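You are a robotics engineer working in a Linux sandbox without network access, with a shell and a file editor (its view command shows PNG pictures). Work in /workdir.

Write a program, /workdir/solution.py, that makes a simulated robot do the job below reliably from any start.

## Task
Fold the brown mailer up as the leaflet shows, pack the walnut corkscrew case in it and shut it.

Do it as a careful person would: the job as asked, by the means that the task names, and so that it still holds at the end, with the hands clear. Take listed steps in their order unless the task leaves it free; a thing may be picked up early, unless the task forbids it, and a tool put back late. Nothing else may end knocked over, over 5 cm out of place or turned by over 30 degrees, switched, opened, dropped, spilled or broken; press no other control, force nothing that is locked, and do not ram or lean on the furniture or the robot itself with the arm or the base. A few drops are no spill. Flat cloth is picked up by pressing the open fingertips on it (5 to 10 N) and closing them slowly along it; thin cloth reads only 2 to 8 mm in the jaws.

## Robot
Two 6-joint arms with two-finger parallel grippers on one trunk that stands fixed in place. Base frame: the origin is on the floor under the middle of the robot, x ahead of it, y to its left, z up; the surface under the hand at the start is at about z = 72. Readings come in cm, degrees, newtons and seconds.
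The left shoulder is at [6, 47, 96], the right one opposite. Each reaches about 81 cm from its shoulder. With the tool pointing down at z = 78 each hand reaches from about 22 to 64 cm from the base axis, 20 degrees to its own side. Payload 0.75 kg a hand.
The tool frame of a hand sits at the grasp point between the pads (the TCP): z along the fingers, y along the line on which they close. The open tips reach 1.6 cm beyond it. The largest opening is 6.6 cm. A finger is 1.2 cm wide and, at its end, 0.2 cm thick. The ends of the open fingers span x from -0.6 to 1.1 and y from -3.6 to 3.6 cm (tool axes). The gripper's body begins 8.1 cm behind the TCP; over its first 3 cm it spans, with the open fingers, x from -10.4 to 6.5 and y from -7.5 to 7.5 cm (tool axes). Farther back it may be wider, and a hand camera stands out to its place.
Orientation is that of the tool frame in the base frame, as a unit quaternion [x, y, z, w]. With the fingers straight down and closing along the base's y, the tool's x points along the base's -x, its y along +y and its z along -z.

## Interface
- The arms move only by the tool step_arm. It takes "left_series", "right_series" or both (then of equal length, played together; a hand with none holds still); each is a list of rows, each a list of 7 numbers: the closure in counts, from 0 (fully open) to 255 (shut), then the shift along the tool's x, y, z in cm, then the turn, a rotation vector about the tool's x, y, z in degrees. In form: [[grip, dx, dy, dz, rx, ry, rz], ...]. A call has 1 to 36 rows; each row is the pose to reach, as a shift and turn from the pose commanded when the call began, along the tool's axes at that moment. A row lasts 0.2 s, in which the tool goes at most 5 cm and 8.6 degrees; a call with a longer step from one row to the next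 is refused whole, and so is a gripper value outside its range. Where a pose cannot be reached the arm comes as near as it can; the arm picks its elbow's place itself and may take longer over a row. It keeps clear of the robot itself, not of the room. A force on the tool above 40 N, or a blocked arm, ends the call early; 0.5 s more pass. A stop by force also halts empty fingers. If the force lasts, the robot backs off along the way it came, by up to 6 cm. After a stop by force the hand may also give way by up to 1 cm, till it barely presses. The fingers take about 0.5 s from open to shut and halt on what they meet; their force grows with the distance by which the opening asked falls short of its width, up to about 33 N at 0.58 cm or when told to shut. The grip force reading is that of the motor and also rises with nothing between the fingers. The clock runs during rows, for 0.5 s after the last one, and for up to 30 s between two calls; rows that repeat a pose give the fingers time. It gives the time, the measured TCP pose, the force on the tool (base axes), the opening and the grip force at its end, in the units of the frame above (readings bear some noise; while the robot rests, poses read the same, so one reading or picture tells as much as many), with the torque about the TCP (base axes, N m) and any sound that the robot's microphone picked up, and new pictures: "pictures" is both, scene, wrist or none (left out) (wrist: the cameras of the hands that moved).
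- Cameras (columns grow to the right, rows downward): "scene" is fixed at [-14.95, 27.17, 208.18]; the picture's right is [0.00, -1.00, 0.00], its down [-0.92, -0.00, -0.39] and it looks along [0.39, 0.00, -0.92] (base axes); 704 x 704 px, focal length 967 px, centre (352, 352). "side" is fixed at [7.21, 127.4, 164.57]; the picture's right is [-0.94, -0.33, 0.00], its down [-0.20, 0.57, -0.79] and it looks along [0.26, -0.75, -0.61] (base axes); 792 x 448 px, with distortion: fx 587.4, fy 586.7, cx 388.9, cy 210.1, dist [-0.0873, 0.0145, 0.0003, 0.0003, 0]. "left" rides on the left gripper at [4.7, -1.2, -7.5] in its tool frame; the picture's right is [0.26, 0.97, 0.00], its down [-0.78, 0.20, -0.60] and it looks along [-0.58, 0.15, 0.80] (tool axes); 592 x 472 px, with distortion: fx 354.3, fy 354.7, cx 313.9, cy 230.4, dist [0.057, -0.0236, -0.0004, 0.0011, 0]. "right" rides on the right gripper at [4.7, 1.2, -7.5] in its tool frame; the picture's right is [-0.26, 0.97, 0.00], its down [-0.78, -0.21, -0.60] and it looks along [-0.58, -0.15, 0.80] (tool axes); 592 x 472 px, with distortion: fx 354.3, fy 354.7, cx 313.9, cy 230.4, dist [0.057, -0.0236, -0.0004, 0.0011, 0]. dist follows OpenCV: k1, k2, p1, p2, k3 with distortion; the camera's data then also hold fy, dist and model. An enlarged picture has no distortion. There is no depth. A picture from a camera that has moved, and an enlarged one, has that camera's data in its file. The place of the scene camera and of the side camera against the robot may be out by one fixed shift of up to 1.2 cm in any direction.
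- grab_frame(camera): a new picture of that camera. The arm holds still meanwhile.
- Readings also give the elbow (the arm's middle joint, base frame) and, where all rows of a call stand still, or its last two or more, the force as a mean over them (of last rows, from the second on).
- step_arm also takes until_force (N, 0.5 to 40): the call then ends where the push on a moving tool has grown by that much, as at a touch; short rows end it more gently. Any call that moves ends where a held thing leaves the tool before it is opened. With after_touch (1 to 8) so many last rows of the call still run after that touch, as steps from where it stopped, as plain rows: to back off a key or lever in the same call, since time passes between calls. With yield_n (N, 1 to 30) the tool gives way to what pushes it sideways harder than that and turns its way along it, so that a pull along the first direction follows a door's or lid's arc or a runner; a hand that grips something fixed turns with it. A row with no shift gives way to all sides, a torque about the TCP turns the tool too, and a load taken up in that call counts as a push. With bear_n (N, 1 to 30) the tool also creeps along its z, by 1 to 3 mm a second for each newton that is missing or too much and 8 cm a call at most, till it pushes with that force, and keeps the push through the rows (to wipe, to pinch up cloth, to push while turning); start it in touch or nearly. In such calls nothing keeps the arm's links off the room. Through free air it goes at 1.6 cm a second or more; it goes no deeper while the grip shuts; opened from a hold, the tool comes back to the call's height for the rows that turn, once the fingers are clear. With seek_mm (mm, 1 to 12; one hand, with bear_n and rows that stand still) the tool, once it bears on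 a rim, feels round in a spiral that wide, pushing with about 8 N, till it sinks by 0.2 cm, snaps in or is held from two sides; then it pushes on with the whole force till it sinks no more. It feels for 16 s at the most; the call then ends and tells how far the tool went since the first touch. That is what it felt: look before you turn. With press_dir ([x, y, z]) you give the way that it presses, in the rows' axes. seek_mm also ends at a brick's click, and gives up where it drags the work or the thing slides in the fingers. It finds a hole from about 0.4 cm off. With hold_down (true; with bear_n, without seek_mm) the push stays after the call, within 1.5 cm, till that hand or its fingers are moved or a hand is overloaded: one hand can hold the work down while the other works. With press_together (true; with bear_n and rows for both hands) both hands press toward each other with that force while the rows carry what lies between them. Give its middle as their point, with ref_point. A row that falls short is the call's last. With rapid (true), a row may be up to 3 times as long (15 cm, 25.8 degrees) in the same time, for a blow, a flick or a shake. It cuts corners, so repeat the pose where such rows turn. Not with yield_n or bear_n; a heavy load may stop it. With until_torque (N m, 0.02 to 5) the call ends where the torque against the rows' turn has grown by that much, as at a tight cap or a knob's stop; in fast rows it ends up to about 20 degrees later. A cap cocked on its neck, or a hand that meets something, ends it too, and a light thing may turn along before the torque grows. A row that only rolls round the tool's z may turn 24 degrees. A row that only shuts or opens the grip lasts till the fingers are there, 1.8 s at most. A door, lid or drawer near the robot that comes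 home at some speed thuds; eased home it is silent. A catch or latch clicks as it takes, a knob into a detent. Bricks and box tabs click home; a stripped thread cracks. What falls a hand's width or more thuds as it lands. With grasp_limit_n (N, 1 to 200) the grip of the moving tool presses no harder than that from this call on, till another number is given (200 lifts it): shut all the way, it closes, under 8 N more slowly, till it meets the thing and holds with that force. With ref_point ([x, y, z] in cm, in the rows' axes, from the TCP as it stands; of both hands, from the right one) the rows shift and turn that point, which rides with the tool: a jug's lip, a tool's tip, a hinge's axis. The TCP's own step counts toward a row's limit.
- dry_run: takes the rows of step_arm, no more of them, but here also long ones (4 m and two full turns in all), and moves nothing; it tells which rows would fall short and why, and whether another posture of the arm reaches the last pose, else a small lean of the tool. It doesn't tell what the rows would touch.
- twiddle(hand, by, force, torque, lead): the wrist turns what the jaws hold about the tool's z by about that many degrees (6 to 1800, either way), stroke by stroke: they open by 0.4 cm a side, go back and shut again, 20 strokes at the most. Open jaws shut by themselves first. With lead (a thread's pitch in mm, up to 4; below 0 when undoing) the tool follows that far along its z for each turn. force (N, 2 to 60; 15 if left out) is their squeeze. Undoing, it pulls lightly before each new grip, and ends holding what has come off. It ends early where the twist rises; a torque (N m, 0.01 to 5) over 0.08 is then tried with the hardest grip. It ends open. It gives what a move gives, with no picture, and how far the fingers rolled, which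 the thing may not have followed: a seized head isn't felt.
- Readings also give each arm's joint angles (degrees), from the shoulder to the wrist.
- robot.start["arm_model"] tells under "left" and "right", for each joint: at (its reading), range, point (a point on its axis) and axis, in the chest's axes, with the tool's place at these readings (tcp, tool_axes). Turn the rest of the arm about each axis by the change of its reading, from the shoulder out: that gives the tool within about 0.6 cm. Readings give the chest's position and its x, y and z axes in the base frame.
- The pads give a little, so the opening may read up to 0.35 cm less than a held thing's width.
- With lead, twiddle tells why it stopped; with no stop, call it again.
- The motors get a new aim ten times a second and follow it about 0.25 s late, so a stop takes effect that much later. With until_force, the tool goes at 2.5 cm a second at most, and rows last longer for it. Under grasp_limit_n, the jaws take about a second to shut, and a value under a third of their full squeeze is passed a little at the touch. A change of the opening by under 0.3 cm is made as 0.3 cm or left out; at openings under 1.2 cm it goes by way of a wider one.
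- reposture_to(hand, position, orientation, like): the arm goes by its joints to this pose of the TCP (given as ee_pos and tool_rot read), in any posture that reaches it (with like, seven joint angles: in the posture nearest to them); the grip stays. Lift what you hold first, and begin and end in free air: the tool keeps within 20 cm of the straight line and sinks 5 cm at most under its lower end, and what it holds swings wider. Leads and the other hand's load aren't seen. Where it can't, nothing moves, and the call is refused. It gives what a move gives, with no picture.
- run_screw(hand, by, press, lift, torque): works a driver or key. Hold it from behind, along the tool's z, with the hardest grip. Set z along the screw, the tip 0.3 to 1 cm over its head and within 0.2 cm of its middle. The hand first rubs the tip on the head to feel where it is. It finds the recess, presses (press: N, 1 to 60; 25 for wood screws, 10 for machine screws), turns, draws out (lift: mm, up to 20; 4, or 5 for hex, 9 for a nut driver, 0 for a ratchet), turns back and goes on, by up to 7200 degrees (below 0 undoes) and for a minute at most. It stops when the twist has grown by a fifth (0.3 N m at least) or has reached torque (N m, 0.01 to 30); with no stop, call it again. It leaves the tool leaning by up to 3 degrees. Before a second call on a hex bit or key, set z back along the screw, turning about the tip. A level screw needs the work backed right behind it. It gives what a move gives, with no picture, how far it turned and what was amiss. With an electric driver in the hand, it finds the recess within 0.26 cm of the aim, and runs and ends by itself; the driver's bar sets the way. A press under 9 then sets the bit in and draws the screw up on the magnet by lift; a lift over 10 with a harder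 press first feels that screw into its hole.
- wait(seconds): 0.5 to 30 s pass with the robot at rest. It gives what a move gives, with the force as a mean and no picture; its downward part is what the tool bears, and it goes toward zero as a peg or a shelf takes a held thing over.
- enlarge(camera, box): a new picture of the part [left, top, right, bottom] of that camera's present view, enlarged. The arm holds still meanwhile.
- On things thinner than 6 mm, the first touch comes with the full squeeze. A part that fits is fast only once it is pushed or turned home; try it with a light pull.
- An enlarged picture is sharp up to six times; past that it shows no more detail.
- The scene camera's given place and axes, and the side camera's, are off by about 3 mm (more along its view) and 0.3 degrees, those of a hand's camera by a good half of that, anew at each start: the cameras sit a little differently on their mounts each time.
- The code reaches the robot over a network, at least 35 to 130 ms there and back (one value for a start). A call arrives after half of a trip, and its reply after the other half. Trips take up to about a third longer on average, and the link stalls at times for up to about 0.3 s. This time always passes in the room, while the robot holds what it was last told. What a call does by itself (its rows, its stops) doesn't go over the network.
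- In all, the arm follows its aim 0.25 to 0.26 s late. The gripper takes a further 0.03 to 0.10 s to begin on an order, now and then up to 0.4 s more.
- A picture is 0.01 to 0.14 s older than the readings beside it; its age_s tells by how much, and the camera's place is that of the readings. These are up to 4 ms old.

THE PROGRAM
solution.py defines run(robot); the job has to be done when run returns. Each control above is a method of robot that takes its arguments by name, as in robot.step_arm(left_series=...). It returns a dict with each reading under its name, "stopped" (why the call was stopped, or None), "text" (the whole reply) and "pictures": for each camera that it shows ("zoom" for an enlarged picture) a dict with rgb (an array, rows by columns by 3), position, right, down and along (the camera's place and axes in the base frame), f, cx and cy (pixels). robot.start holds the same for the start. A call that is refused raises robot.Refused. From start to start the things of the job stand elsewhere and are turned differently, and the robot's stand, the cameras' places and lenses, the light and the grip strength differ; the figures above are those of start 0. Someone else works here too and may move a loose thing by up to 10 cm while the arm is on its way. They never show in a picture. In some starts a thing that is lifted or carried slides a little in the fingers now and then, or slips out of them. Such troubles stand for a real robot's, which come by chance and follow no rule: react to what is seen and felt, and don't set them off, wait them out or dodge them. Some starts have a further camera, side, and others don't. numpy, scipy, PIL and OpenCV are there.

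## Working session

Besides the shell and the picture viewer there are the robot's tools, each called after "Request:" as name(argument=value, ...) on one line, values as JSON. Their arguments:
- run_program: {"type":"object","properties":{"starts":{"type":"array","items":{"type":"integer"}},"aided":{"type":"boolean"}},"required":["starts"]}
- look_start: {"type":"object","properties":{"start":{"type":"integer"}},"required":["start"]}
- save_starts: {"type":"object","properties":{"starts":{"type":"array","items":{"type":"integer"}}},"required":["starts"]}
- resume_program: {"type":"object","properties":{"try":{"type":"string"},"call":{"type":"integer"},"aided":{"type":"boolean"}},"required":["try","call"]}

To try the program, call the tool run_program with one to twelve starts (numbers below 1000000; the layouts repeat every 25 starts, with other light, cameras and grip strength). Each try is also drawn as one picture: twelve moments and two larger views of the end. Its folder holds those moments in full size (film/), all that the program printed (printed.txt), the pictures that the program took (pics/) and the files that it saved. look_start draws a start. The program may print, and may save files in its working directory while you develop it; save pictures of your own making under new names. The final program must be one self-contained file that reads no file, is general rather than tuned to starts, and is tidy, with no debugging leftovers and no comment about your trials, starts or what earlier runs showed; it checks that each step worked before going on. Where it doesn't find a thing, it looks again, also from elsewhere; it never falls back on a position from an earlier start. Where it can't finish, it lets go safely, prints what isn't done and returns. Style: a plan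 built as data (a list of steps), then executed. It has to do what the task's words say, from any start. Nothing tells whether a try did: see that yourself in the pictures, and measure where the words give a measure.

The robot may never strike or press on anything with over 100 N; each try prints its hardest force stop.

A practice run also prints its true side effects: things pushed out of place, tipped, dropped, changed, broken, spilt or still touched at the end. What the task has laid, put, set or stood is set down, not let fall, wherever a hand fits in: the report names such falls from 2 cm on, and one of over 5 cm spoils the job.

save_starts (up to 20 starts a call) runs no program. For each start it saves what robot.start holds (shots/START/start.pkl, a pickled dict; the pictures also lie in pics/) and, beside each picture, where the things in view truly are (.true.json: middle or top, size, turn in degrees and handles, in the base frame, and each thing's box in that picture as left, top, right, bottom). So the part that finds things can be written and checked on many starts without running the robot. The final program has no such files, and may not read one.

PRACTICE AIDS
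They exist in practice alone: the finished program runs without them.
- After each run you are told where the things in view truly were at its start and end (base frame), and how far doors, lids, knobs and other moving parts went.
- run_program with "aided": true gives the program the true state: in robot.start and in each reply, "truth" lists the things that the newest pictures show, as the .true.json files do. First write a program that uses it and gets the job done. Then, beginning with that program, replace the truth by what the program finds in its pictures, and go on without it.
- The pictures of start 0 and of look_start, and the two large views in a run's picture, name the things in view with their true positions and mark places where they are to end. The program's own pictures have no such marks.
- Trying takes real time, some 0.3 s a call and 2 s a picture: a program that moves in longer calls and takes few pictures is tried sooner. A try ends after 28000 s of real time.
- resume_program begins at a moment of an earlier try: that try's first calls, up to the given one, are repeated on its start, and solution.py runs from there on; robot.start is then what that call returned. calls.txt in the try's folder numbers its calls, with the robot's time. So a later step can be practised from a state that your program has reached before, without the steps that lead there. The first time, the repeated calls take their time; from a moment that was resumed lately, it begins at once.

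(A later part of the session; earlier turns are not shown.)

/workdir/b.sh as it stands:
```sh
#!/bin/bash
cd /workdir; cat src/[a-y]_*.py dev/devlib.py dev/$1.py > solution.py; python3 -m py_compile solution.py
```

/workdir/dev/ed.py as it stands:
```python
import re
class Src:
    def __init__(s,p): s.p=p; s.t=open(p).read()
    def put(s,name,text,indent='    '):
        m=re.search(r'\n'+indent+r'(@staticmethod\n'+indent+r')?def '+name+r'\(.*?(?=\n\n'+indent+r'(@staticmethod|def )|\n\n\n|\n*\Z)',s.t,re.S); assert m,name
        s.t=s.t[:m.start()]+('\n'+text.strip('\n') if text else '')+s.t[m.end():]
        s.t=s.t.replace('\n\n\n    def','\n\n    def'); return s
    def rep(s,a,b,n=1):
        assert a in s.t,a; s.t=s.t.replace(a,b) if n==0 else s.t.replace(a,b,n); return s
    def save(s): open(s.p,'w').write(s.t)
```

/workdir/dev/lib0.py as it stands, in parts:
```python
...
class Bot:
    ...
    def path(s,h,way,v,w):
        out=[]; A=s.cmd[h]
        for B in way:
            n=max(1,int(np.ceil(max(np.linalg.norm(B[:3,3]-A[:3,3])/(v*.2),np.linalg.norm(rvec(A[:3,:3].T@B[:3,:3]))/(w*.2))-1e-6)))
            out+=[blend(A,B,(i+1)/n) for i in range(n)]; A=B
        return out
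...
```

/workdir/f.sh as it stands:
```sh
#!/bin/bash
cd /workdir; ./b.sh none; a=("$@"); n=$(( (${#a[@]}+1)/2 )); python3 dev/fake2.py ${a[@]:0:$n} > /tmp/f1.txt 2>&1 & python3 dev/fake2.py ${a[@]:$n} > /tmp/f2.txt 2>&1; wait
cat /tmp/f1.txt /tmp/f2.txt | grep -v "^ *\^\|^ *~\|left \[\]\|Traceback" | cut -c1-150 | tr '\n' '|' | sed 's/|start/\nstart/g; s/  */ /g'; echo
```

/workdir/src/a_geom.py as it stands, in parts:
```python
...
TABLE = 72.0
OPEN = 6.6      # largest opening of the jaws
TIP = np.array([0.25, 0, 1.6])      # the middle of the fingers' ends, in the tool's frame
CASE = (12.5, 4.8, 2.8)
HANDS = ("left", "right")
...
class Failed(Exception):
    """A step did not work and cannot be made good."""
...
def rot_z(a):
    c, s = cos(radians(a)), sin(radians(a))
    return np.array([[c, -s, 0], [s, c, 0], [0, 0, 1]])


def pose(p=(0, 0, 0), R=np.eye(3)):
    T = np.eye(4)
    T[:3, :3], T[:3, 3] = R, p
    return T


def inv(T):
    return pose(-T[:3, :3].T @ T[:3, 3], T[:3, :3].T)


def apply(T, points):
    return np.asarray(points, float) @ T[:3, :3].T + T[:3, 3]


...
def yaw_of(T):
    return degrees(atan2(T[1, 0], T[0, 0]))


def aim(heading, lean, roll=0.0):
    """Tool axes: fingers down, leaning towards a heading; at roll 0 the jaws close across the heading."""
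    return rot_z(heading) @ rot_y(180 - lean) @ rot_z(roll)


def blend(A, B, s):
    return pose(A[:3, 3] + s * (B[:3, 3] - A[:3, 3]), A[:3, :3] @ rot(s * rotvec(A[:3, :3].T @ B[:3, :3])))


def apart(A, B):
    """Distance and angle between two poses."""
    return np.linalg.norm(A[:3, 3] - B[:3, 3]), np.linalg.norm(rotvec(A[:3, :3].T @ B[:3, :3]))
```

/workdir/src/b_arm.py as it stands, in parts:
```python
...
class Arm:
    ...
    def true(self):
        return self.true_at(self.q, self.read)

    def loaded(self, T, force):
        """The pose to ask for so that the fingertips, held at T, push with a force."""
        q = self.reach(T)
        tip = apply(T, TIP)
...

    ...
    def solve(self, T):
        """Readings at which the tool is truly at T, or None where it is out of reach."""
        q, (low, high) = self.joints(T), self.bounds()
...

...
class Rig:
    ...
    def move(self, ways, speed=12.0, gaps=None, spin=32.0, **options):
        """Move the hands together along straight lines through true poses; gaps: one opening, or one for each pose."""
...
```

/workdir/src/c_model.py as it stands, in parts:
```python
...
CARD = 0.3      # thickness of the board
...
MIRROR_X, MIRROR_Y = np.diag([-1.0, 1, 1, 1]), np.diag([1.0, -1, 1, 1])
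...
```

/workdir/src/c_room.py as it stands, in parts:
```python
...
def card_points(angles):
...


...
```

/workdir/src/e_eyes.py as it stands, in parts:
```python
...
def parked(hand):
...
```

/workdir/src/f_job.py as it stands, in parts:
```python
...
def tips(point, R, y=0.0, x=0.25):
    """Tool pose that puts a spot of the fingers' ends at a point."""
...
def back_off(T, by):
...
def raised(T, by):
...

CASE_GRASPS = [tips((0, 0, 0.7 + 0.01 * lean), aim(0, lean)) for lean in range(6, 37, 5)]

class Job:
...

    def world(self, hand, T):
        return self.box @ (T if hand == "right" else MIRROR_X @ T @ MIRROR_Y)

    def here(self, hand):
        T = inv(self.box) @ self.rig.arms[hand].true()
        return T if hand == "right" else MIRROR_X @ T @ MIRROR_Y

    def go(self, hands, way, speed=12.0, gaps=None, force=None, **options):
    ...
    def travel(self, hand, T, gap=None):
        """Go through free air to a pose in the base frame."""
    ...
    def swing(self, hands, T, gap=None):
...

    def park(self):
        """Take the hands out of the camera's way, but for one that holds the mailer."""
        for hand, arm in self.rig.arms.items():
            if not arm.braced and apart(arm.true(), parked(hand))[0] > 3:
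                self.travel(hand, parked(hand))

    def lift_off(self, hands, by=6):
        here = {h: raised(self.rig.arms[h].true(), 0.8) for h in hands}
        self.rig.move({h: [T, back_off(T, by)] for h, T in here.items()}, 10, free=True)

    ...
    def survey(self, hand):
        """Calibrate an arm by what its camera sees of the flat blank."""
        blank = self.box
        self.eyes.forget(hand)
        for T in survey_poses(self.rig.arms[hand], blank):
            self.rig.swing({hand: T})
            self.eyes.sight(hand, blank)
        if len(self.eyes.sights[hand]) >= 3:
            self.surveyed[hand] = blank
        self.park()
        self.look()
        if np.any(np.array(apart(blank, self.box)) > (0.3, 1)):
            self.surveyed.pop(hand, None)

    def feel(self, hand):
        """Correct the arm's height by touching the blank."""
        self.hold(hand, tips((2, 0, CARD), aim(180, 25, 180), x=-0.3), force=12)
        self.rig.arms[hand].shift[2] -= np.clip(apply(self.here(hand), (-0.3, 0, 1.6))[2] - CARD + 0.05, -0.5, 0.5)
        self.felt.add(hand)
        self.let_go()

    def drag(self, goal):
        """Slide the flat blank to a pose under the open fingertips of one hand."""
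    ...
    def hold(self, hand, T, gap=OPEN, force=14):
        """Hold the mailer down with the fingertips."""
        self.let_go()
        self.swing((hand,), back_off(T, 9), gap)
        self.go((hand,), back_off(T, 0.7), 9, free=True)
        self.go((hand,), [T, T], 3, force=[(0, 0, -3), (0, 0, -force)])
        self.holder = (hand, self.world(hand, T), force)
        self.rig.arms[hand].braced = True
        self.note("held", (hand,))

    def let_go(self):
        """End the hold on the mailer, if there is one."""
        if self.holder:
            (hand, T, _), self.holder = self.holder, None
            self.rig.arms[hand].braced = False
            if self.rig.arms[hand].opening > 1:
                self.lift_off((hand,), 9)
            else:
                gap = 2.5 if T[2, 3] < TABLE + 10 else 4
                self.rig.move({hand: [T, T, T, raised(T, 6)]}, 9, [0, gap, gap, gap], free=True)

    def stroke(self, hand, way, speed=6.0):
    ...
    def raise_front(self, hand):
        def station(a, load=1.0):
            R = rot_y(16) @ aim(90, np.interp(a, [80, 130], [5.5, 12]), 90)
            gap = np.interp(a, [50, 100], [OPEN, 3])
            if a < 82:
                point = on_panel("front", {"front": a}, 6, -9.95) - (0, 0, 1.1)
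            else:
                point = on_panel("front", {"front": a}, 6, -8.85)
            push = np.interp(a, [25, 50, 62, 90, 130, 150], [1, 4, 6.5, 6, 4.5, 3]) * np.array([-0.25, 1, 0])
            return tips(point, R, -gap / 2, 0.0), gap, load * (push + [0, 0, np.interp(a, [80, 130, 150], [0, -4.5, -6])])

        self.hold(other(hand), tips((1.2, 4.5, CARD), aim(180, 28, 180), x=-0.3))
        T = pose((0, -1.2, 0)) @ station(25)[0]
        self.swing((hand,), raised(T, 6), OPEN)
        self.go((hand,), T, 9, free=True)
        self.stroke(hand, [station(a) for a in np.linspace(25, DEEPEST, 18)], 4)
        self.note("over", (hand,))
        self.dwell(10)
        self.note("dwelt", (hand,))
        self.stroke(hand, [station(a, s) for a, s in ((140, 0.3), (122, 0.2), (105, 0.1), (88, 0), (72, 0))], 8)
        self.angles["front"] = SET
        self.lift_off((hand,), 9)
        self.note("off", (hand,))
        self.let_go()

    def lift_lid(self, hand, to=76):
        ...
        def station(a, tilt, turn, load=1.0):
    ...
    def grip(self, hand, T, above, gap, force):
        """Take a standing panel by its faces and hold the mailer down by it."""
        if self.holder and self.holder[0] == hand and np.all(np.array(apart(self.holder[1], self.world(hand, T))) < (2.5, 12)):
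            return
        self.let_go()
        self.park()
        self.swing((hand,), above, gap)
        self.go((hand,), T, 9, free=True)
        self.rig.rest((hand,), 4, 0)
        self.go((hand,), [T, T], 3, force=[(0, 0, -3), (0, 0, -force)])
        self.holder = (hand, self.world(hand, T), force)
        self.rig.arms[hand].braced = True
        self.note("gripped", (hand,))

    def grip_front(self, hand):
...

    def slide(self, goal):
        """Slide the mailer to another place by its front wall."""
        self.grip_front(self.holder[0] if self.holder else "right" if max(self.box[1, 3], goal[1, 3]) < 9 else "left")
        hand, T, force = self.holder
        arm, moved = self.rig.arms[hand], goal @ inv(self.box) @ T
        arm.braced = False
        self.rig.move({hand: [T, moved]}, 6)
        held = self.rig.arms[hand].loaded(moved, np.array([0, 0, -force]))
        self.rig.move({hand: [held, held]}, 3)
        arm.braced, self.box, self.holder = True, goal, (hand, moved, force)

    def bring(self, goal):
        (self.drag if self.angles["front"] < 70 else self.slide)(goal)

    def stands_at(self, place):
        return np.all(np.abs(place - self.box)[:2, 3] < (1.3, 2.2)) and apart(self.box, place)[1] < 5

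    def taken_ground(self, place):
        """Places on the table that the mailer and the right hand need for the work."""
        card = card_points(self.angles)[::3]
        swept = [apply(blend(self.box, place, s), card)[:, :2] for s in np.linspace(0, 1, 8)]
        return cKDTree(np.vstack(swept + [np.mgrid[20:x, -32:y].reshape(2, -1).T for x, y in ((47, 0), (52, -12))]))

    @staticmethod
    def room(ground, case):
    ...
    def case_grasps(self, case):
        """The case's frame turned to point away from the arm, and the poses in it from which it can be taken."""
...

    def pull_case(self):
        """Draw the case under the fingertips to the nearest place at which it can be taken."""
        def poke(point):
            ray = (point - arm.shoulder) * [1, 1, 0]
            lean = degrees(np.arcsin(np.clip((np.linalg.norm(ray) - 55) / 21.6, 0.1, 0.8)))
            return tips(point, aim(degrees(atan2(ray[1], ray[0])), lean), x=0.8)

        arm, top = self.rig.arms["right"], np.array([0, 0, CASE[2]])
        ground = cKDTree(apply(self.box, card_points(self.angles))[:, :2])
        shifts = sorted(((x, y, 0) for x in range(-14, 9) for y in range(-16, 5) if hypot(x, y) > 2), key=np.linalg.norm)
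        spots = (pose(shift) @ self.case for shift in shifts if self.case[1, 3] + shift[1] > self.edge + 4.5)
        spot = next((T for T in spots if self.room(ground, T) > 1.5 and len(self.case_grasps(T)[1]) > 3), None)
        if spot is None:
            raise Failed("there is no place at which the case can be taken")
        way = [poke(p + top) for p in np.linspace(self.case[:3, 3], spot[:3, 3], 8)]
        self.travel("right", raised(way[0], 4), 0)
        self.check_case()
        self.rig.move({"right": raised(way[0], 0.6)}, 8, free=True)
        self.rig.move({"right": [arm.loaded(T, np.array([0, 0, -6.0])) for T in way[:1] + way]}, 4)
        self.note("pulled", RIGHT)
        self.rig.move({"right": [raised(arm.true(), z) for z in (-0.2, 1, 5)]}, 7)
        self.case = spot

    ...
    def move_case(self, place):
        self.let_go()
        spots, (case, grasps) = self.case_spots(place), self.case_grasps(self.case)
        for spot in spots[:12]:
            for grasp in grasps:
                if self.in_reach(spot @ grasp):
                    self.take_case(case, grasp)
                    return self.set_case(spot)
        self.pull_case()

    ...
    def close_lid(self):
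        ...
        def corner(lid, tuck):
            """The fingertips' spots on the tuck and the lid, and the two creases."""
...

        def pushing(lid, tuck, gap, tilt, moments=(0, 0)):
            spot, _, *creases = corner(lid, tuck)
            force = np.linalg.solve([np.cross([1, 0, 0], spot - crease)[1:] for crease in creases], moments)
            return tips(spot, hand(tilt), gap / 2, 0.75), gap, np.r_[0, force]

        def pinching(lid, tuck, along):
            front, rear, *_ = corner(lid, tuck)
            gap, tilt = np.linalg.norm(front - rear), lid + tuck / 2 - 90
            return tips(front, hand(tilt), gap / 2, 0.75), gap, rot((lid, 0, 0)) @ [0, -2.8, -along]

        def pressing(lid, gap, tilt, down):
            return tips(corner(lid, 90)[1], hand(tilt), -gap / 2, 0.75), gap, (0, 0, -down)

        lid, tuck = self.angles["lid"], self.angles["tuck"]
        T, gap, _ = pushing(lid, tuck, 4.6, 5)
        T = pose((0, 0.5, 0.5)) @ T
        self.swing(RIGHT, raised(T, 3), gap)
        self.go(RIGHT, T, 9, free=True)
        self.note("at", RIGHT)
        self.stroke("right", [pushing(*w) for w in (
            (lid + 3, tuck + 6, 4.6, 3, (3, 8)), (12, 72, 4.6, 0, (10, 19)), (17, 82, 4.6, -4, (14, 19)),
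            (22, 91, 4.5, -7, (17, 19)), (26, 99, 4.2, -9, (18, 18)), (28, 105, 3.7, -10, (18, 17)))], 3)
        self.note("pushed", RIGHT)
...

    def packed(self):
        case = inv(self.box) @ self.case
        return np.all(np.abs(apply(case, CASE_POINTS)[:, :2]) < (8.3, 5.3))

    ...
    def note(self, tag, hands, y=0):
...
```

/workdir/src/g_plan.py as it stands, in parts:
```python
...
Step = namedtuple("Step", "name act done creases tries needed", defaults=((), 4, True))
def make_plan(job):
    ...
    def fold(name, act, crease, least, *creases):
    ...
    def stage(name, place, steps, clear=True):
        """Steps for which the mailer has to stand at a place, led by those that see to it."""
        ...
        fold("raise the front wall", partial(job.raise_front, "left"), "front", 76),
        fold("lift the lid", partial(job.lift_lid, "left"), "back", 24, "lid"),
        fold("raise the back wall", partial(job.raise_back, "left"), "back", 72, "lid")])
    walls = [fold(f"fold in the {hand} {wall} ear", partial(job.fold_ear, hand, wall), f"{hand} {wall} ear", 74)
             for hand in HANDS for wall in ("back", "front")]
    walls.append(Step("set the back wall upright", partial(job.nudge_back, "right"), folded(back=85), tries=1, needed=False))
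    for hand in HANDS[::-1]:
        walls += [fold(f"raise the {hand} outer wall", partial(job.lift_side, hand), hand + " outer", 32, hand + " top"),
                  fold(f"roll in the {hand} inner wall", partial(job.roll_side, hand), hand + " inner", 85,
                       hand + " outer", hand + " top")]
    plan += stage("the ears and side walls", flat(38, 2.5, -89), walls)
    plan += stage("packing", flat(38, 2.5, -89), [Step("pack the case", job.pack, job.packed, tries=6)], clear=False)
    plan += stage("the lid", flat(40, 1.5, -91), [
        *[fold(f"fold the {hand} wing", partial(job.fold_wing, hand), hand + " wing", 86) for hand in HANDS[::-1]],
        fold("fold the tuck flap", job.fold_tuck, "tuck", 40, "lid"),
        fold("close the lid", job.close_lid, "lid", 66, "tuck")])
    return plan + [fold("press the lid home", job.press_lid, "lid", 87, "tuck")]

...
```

```bash
cd /workdir && cat > /tmp/e.py <<'EOF'
import sys; sys.path.insert(0,'dev')
from ed import Src
s=Src('src/f_job.py')
s.rep('''CASE_GRASPS = [''','''def mirrored(hand, T):
    return T if hand == "right" else MIRROR_X @ T @ MIRROR_Y


def poke(arm, point):
    """Tool pose with the fingertips on a point, leaning away from the shoulder as far as the reach demands."""
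    ray = (point - arm.shoulder)[:2]
    lean = degrees(np.arcsin(np.clip((np.linalg.norm(ray) - 55) / 21.6, 0.1, 0.8)))
    return tips(point, aim(degrees(atan2(ray[1], ray[0])), lean, 90 * arm.side))


BLANK_SPOTS = [(x, y, CARD) for x in (-16, -11, -5, 0, 5, 11, 16) for y in (-3, 2)] + [
    (x, y, CARD) for x in (-5, 0, 5) for y in (7.5, 12.5, 17.5)]
WALL_TOP = tips((8.8, 0, 5.1), aim(180, 40, 180), x=-0.3)
CASE_GRASPS = [''')
s.put('world','''
    def world(self, hand, T):
        return self.box @ mirrored(hand, T)
''')
s.put('here','''
    def here(self, hand):
        return mirrored(hand, inv(self.box) @ self.rig.arms[hand].true())
''')
s.put('park','''
    def park(self):
        """Let go of the mailer and take the hands out of the camera's way."""
        for hand, arm in sorted(self.rig.arms.items(), key=lambda item: item[1].braced):
            if arm.braced:
                self.let_go()
            if apart(arm.true(), parked(hand))[0] > 3:
                self.travel(hand, parked(hand))
''')
s.put('drag','''
    def rub(self, ways, gap, press, check=None):
        """Set the fingertips on a thing and slide it over the table."""
        arms, pushed = {h: self.rig.arms[h] for h in ways}, {}
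        for hand, way in ways.items():
            self.travel(hand, raised(way[0], 5), gap)
            steps = np.diff([apply(T, TIP) for T in way[:1] + way], axis=0)
            pushes = press * (0.5 * steps / (np.linalg.norm(steps, axis=1)[:, None] + 0.1) - [0, 0, 1])
            pushed[hand] = [arms[hand].loaded(T, F) for T, F in zip(way, pushes)]
        if check:
            check()
        self.rig.move({h: raised(way[0], 0.7) for h, way in ways.items()}, 9, free=True)
        self.rig.move({h: way[:1] + way for h, way in pushed.items()}, 5)
        for _ in range(2):
            self.note("rubbed", tuple(ways))
            for hand, arm in arms.items():
                behind = apply(ways[hand][-1], TIP) - apply(arm.true(), TIP)
                pushed[hand][-1] = pose(np.clip(behind, -2, 2) * [1, 1, 0]) @ pushed[hand][-1]
            self.rig.move({h: way[-1] for h, way in pushed.items()}, 3)
        self.note("rubbed", tuple(ways))
        self.rig.move({h: [raised(arm.true(), z) for z in (-0.3, 1, 6)] for h, arm in arms.items()}, 6)

    def drag(self, goal):
        """Slide the blank towards a pose under both hands, or under the left alone till the right can reach it."""
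        def track(spot):
            return np.array([apply(B, spot) for B in poses])

        def reach(hand, spot):
            return np.linalg.norm((track(spot) - self.rig.arms[hand].shoulder)[:, :2], axis=1).max()

        def strain(spots):
            span = (track(spots["left"]) - track(spots["right"]))[:, 1].min() if len(spots) > 1 else 19
            return 4 * max(19 - span, 0) + sum(max(reach(h, p) - 50, 0) + 3 * max(30 - track(p)[:, 0].min(), 0)
                                               + 0.02 * np.linalg.norm(p) for h, p in spots.items())

        goal = pose(goal[:3, 3], self.box[:3, :3] @ rot_z(np.clip(yaw_of(inv(self.box) @ goal), -45, 45)))
        poses = [blend(self.box, goal, s) for s in np.linspace(0, 1, 9)]
        spots = min(({"left": a, "right": b} for a in BLANK_SPOTS for b in BLANK_SPOTS), key=strain)
        if reach("right", spots["right"]) > 64:
            poses = [pose(B[:3, 3], self.box[:3, :3]) for B in poses]
            spots = min(({"left": a} for a in BLANK_SPOTS), key=strain)
        self.rub({h: [poke(self.rig.arms[h], point) for point in track(p)] for h, p in spots.items()}, 0, 7)
        self.box = poses[-1]
''')
s.rep('''        self.let_go()
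        self.swing((hand,), back_off(T, 9), gap)''','''        self.swing((hand,), back_off(T, 9), gap)''')
s.put('let_go','''
    def let_go(self):
        """End the hold on the mailer."""
        (hand, T, _), self.holder = self.holder, None
        self.rig.arms[hand].braced = False
        if self.rig.arms[hand].opening > 1:
            self.lift_off((hand,), 9)
        else:
            gap = 2.5 if T[2, 3] < TABLE + 10 else 4
            self.rig.move({hand: [T, T, T, raised(T, 6)]}, 9, [0, gap, gap, gap], free=True)
''')
s.rep('''        self.felt.add(hand)
        self.let_go()''','''        self.felt.add(hand)''')
s.rep('''        self.note("off", (hand,))
        self.let_go()
''','''        self.note("off", (hand,))
''',0)
s.rep('''        if self.holder and self.holder[0] == hand and np.all(np.array(apart(self.holder[1], self.world(hand, T))) < (2.5, 12)):
            return
        self.let_go()
        self.park()
''','')
s.put('slide','''
    def slide(self, goal):
        """Slide the mailer to another place by its front wall."""
        self.grip_front("right" if max(self.box[1, 3], goal[1, 3]) < 9 and self.angles["right wing"] < 30 else "left")
        hand, T, force = self.holder
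        arm, moved = self.rig.arms[hand], goal @ inv(self.box) @ T
        arm.braced = False
        self.rig.move({hand: [T, moved]}, 6)
        held = self.rig.arms[hand].loaded(moved, np.array([0, 0, -force]))
        self.rig.move({hand: [held, held]}, 3)
        arm.braced, self.box, self.holder = True, goal, (hand, moved, force)
''')
s.put('bring','''
    def bring(self, goal):
        """Move the mailer to a place, by whatever hold it offers at this stage."""
        if self.angles["front"] < 70:
            self.drag(goal)
        elif self.angles["left wing"] < 30:
            self.slide(goal)
        else:
            poses = [blend(self.box, goal, s) for s in np.linspace(0, 1, 6)]
            self.rub({h: [B @ mirrored(h, WALL_TOP) for B in poses] for h in HANDS}, OPEN, 7)
            self.box = goal
''')
s.put('pull_case','''
    def pull_case(self):
        """Draw the case under the fingertips to the nearest place at which it can be taken."""
        ground = cKDTree(apply(self.box, card_points(self.angles))[:, :2])
        shifts = sorted(((x, y, 0) for x in range(-14, 9) for y in range(-16, 5) if hypot(x, y) > 2), key=np.linalg.norm)
        spots = (pose(shift) @ self.case for shift in shifts if self.case[1, 3] + shift[1] > self.edge + 4.5)
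        spot = next((T for T in spots if self.room(ground, T) > 1.5 and len(self.case_grasps(T)[1]) > 3), None)
        if spot is None:
            raise Failed("there is no place at which the case can be taken")
        points = np.linspace(self.case[:3, 3], spot[:3, 3], 8) + (0, 0, CASE[2])
        self.rub({"right": [poke(self.rig.arms["right"], p) for p in points]}, 0, 6, self.check_case)
        self.case = spot
''')
s.rep('''        self.let_go()
        spots, (case''','''        spots, (case''')
s.rep('''        self.let_go()
        self.park()
        case, grasps''','''        case, grasps''')
s.rep('''        self.park()
        self.let_go()
        self.note("off", (hand,))''','''        self.note("off", (hand,))''')
s.rep('''        self.let_go()
        T = station(self.angles["tuck"], 0)''','''        self.hold("left", WALL_TOP, force=12)
        T = station(self.angles["tuck"], 0)''')
s.rep('''        lid, tuck = self.angles["lid"], self.angles["tuck"]
        T, gap, _ = pushing(lid, tuck, 4.6, 5)''','''        self.hold("left", WALL_TOP, force=12)
        lid, tuck = self.angles["lid"], self.angles["tuck"]
        T, gap, _ = pushing(0, tuck, 4.6, 5)''')
s.rep('''        def pushing(lid, tuck, gap, tilt, moments=(0, 0)):
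            spot, _, *creases = corner(lid, tuck)
            force = np.linalg.solve([np.cross([1, 0, 0], spot - crease)[1:] for crease in creases], moments)
            return tips(spot, hand(tilt), gap / 2, 0.75), gap, np.r_[0, force]
''','''        def pushing(give, tuck, gap, tilt, moment=0):
            give = min(give, max(52 - lid, 0))
            spot, _, *creases = corner(lid + give, tuck)
            force = np.linalg.solve([np.cross([1, 0, 0], spot - crease)[1:] for crease in creases], (moment, min(0.9 * give + 6, 19, 3 * moment)))
            return tips(spot, hand(tilt + lid + give - 8), gap / 2, 0.75), gap, np.r_[0, force]
''')
s.save()
EOF
python3 /tmp/e.py; grep -n "def close_lid" -A48 src/f_job.py
```

```text
621:    def close_lid(self):
622-        """Fold the tuck under one fingertip, pinch the corner of lid and tuck, carry it in and press the lid home."""
623-        def corner(lid, tuck):
624-            """The fingertips' spots on the tuck and the lid, and the two creases."""
625-            folds = {**self.angles, "lid": lid, "tuck": tuck}
626-            return [on_panel(name, folds, 0, y) for name, y in (("tuck", 22.4), ("lid", 17.4), ("lid", 19.9), ("lid", 9.95))]
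627-
628-        def hand(tilt):
629-            return rot((tilt, 0, 0)) @ aim(180, np.interp(tilt, [5, 30], [26, 12]))
630-
631-        def pushing(give, tuck, gap, tilt, moment=0):
632-            give = min(give, max(52 - lid, 0))
633-            spot, _, *creases = corner(lid + give, tuck)
634-            force = np.linalg.solve([np.cross([1, 0, 0], spot - crease)[1:] for crease in creases], (moment, min(0.9 * give + 6, 19, 3 * moment)))
635-            return tips(spot, hand(tilt + lid + give - 8), gap / 2, 0.75), gap, np.r_[0, force]
636-
637-        def pinching(lid, tuck, along):
638-            front, rear, *_ = corner(lid, tuck)
639-            gap, tilt = np.linalg.norm(front - rear), lid + tuck / 2 - 90
640-            return tips(front, hand(tilt), gap / 2, 0.75), gap, rot((lid, 0, 0)) @ [0, -2.8, -along]
641-
642-        def pressing(lid, gap, tilt, down):
643-            return tips(corner(lid, 90)[1], hand(tilt), -gap / 2, 0.75), gap, (0, 0, -down)
644-
645-        self.hold("left", WALL_TOP, force=12)
646-        lid, tuck = self.angles["lid"], self.angles["tuck"]
647-        T, gap, _ = pushing(0, tuck, 4.6, 5)
648-        T = pose((0, 0.5, 0.5)) @ T
649-        self.swing(RIGHT, raised(T, 3), gap)
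650-        self.go(RIGHT, T, 9, free=True)
651-        self.note("at", RIGHT)
652-        self.stroke("right", [pushing(*w) for w in (
653-            (lid + 3, tuck + 6, 4.6, 3, (3, 8)), (12, 72, 4.6, 0, (10, 19)), (17, 82, 4.6, -4, (14, 19)),
654-            (22, 91, 4.5, -7, (17, 19)), (26, 99, 4.2, -9, (18, 18)), (28, 105, 3.7, -10, (18, 17)))], 3)
655-        self.note("pushed", RIGHT)
656-        self.stroke("right", [pinching(30, 112, 6), pinching(32, 122, 3)], 2)
657-        self.note("pinched", RIGHT)
658-        self.stroke("right", [pinching(a, 122, 2) for a in (38, 46, 54, 60, 65, 70, 74)], 4)
659-        self.note("entered", RIGHT)
660-        self.stroke("right", [pressing(74, 3.6, 30, 4), pressing(76, 5, 12, 5), pressing(83, 5, 8, 8)], 3)
661-        self.note("pressed", RIGHT)
662-        self.angles.update(lid=74, tuck=100)
663-        self.lift_off(RIGHT, 8)
664-        self.note("off", RIGHT)
665-
666-    def press_lid(self):
667-        """Press the lid home at its front edge."""
668-        def station(lid):
669-            return tips(on_panel("lid", {**self.angles, "lid": lid}, 0, 19.2), aim(180, 15))
```

```bash
cd /workdir && cat > /tmp/e.py <<'EOF'
import sys; sys.path.insert(0,'dev')
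from ed import Src
s=Src('src/f_job.py')
s.rep('''        def pushing(give, tuck, gap, tilt, moment=0):
            give = min(give, max(52 - lid, 0))
            spot, _, *creases = corner(lid + give, tuck)
            force = np.linalg.solve([np.cross([1, 0, 0], spot - crease)[1:] for crease in creases], (moment, min(0.9 * give + 6, 19, 3 * moment)))
            return tips(spot, hand(tilt + lid + give - 8), gap / 2, 0.75), gap, np.r_[0, force]
''','''        def pushing(share, tuck, gap, tilt, moment):
            lid = rest + share * give
            spot, _, *creases = corner(lid, tuck)
            moments = moment, min(19, 3 * share * give, 0.9 * give)
            force = np.linalg.solve([np.cross([1, 0, 0], spot - crease)[1:] for crease in creases], moments)
            return tips(spot, hand(lid + tilt), gap / 2, 0.75), gap, np.r_[0, force]
''')
s.rep('''        lid, tuck = self.angles["lid"], self.angles["tuck"]
        T, gap, _ = pushing(0, tuck, 4.6, 5)''','''        rest, tuck = self.angles["lid"], self.angles["tuck"]
        give = np.clip(50 - rest, 2, 21)    # degrees by which the lid yields to the push on the tuck
        T, gap, _ = pushing(0, tuck, 4.6, -3, 0)''')
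s.rep('''            (lid + 3, tuck + 6, 4.6, 3, (3, 8)), (12, 72, 4.6, 0, (10, 19)), (17, 82, 4.6, -4, (14, 19)),
            (22, 91, 4.5, -7, (17, 19)), (26, 99, 4.2, -9, (18, 18)), (28, 105, 3.7, -10, (18, 17)))], 3)''','''            (0.15, tuck + 6, 4.6, -7, 3), (0.25, max(72, tuck + 9), 4.6, -12, 10), (0.5, 84, 4.6, -21, 14),
            (0.7, 91, 4.5, -29, 17), (0.9, 99, 4.2, -35, 18), (1, 105, 3.7, -38, 18))], 3)''')
s.rep('''[pinching(30, 112, 6), pinching(32, 122, 3)]''','''[pinching(rest + give + 2, 112, 6), pinching(rest + give + 4, 122, 3)]''')
s.rep('''for a in (38, 46, 54, 60, 65, 70, 74)]''','''for a in np.linspace(rest + give + 4, 74, 8)[1:]]''')
s.save()
s=Src('src/g_plan.py')
s.rep('''                  fold(f"roll in the {hand} inner wall", partial(job.roll_side, hand), hand + " inner", 85,
                       hand + " outer", hand + " top")]''','''                  Step(f"roll in the {hand} inner wall", partial(job.roll_side, hand), partial(job.locked, hand),
                       (hand + " outer", hand + " top", hand + " inner"))]''')
s.save()
s=Src('src/f_job.py')
s.rep('''    def packed(self):''','''    def locked(self, hand):
        return self.angles[hand + " top"] + self.angles[hand + " inner"] > 170

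    def packed(self):''')
s.save()
EOF
python3 /tmp/e.py; ./f.sh 0 1 2 3 4 5 6 7 8 9 10 11
```

```text
start 0 [53. -7.] 40 -17.75
start 1 [ 45. -15.] 155 -22.75
start 2 [ 58. -11.] 57 -23.25
start 3 [ 51. -14.] -172 -28.75
start 4 [ 47. -16.] 52 -28.0
start 5 [ 43. -11.] 38 -23.0
start 6 [57. -0.] -151 -13.0| pull
start 7 [ 44. -10.] -134 -18.25
start 8 [ 40. -18.] -24 -29.0
start 9 [ 44. -14.] -29 -21.75
start 10 [ 61. -13.] -160 -33.5
start 11 [56. -8.] -121 -19.0|
```

```bash
cd /workdir && ./f.sh 12 13 14 15 16 17 18 19 20 21 22 23 24; J=1 ./f.sh 25 26 27 28 29 30 31 34; ./b.sh all
```

```text
start 12 [ 44. -10.] 173 -28.0
start 13 [ 56. -11.] 104 -23.5| pull
start 14 [ 53. -17.] 91 -28.5
start 15 [53. 1.] -71 -12.25| pull
start 16 [50. -5.] 175 -22.75
start 17 [50. 2.] 177 -13.5| pull
start 18 [ 55. -16.] -177 -28.0
start 19 [ 59. -12.] 161 -18.25| pull
start 20 [ 49. -10.] -103 -22.0
start 21 [ 46. -10.] -119 -22.5
start 22 [ 43. -14.] 23 -26.5
start 23 [ 59. -12.] 135 -28.25| pull
start 24 [59. -5.] 19 -23.0|
start 25 [60. -3.] 62 -17.75| pull
start 26 [ 45. -19.] 167 -22.75| 150s raise the front wall plat=2.7
start 27 [ 61. -13.] 79 -23.25| pull
start 28 [56. -9.] -34 -28.75| pull| 132s loosen the front wall plat=3.1| 353s fold in the right back ear case=0.2| File "/workdir/solution.py", line 1531, in execute| step.act()| File "/workdir/solution.py", line 1299, in move_case| self.pull_case()| File "/workdir/dev/fake2.py", line 45, in pull_case| def pull_case(s,*a): TAG.append('pull'); print(' pull'); Job.pull_case(s,*a)| File "/workdir/solution.py", line 1261, in pull_case| raise Failed("there is no place at which the case can be taken")|solution.Failed: there is no place at which the case can be taken
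start 29 [ 43. -21.] 56 -28.0| 150s raise the front wall plat=3.5
start 30 [ 39. -12.] 55 -23.0
start 31 [62. -6.] -30 -13.0| pull|move the case out of the way of the front and back walls: there is no place at which the case can be taken| FAILED ['move the case out of the way of the front and back walls', 'pull']
start 34 [37. -8.] 15 -21.75|
```

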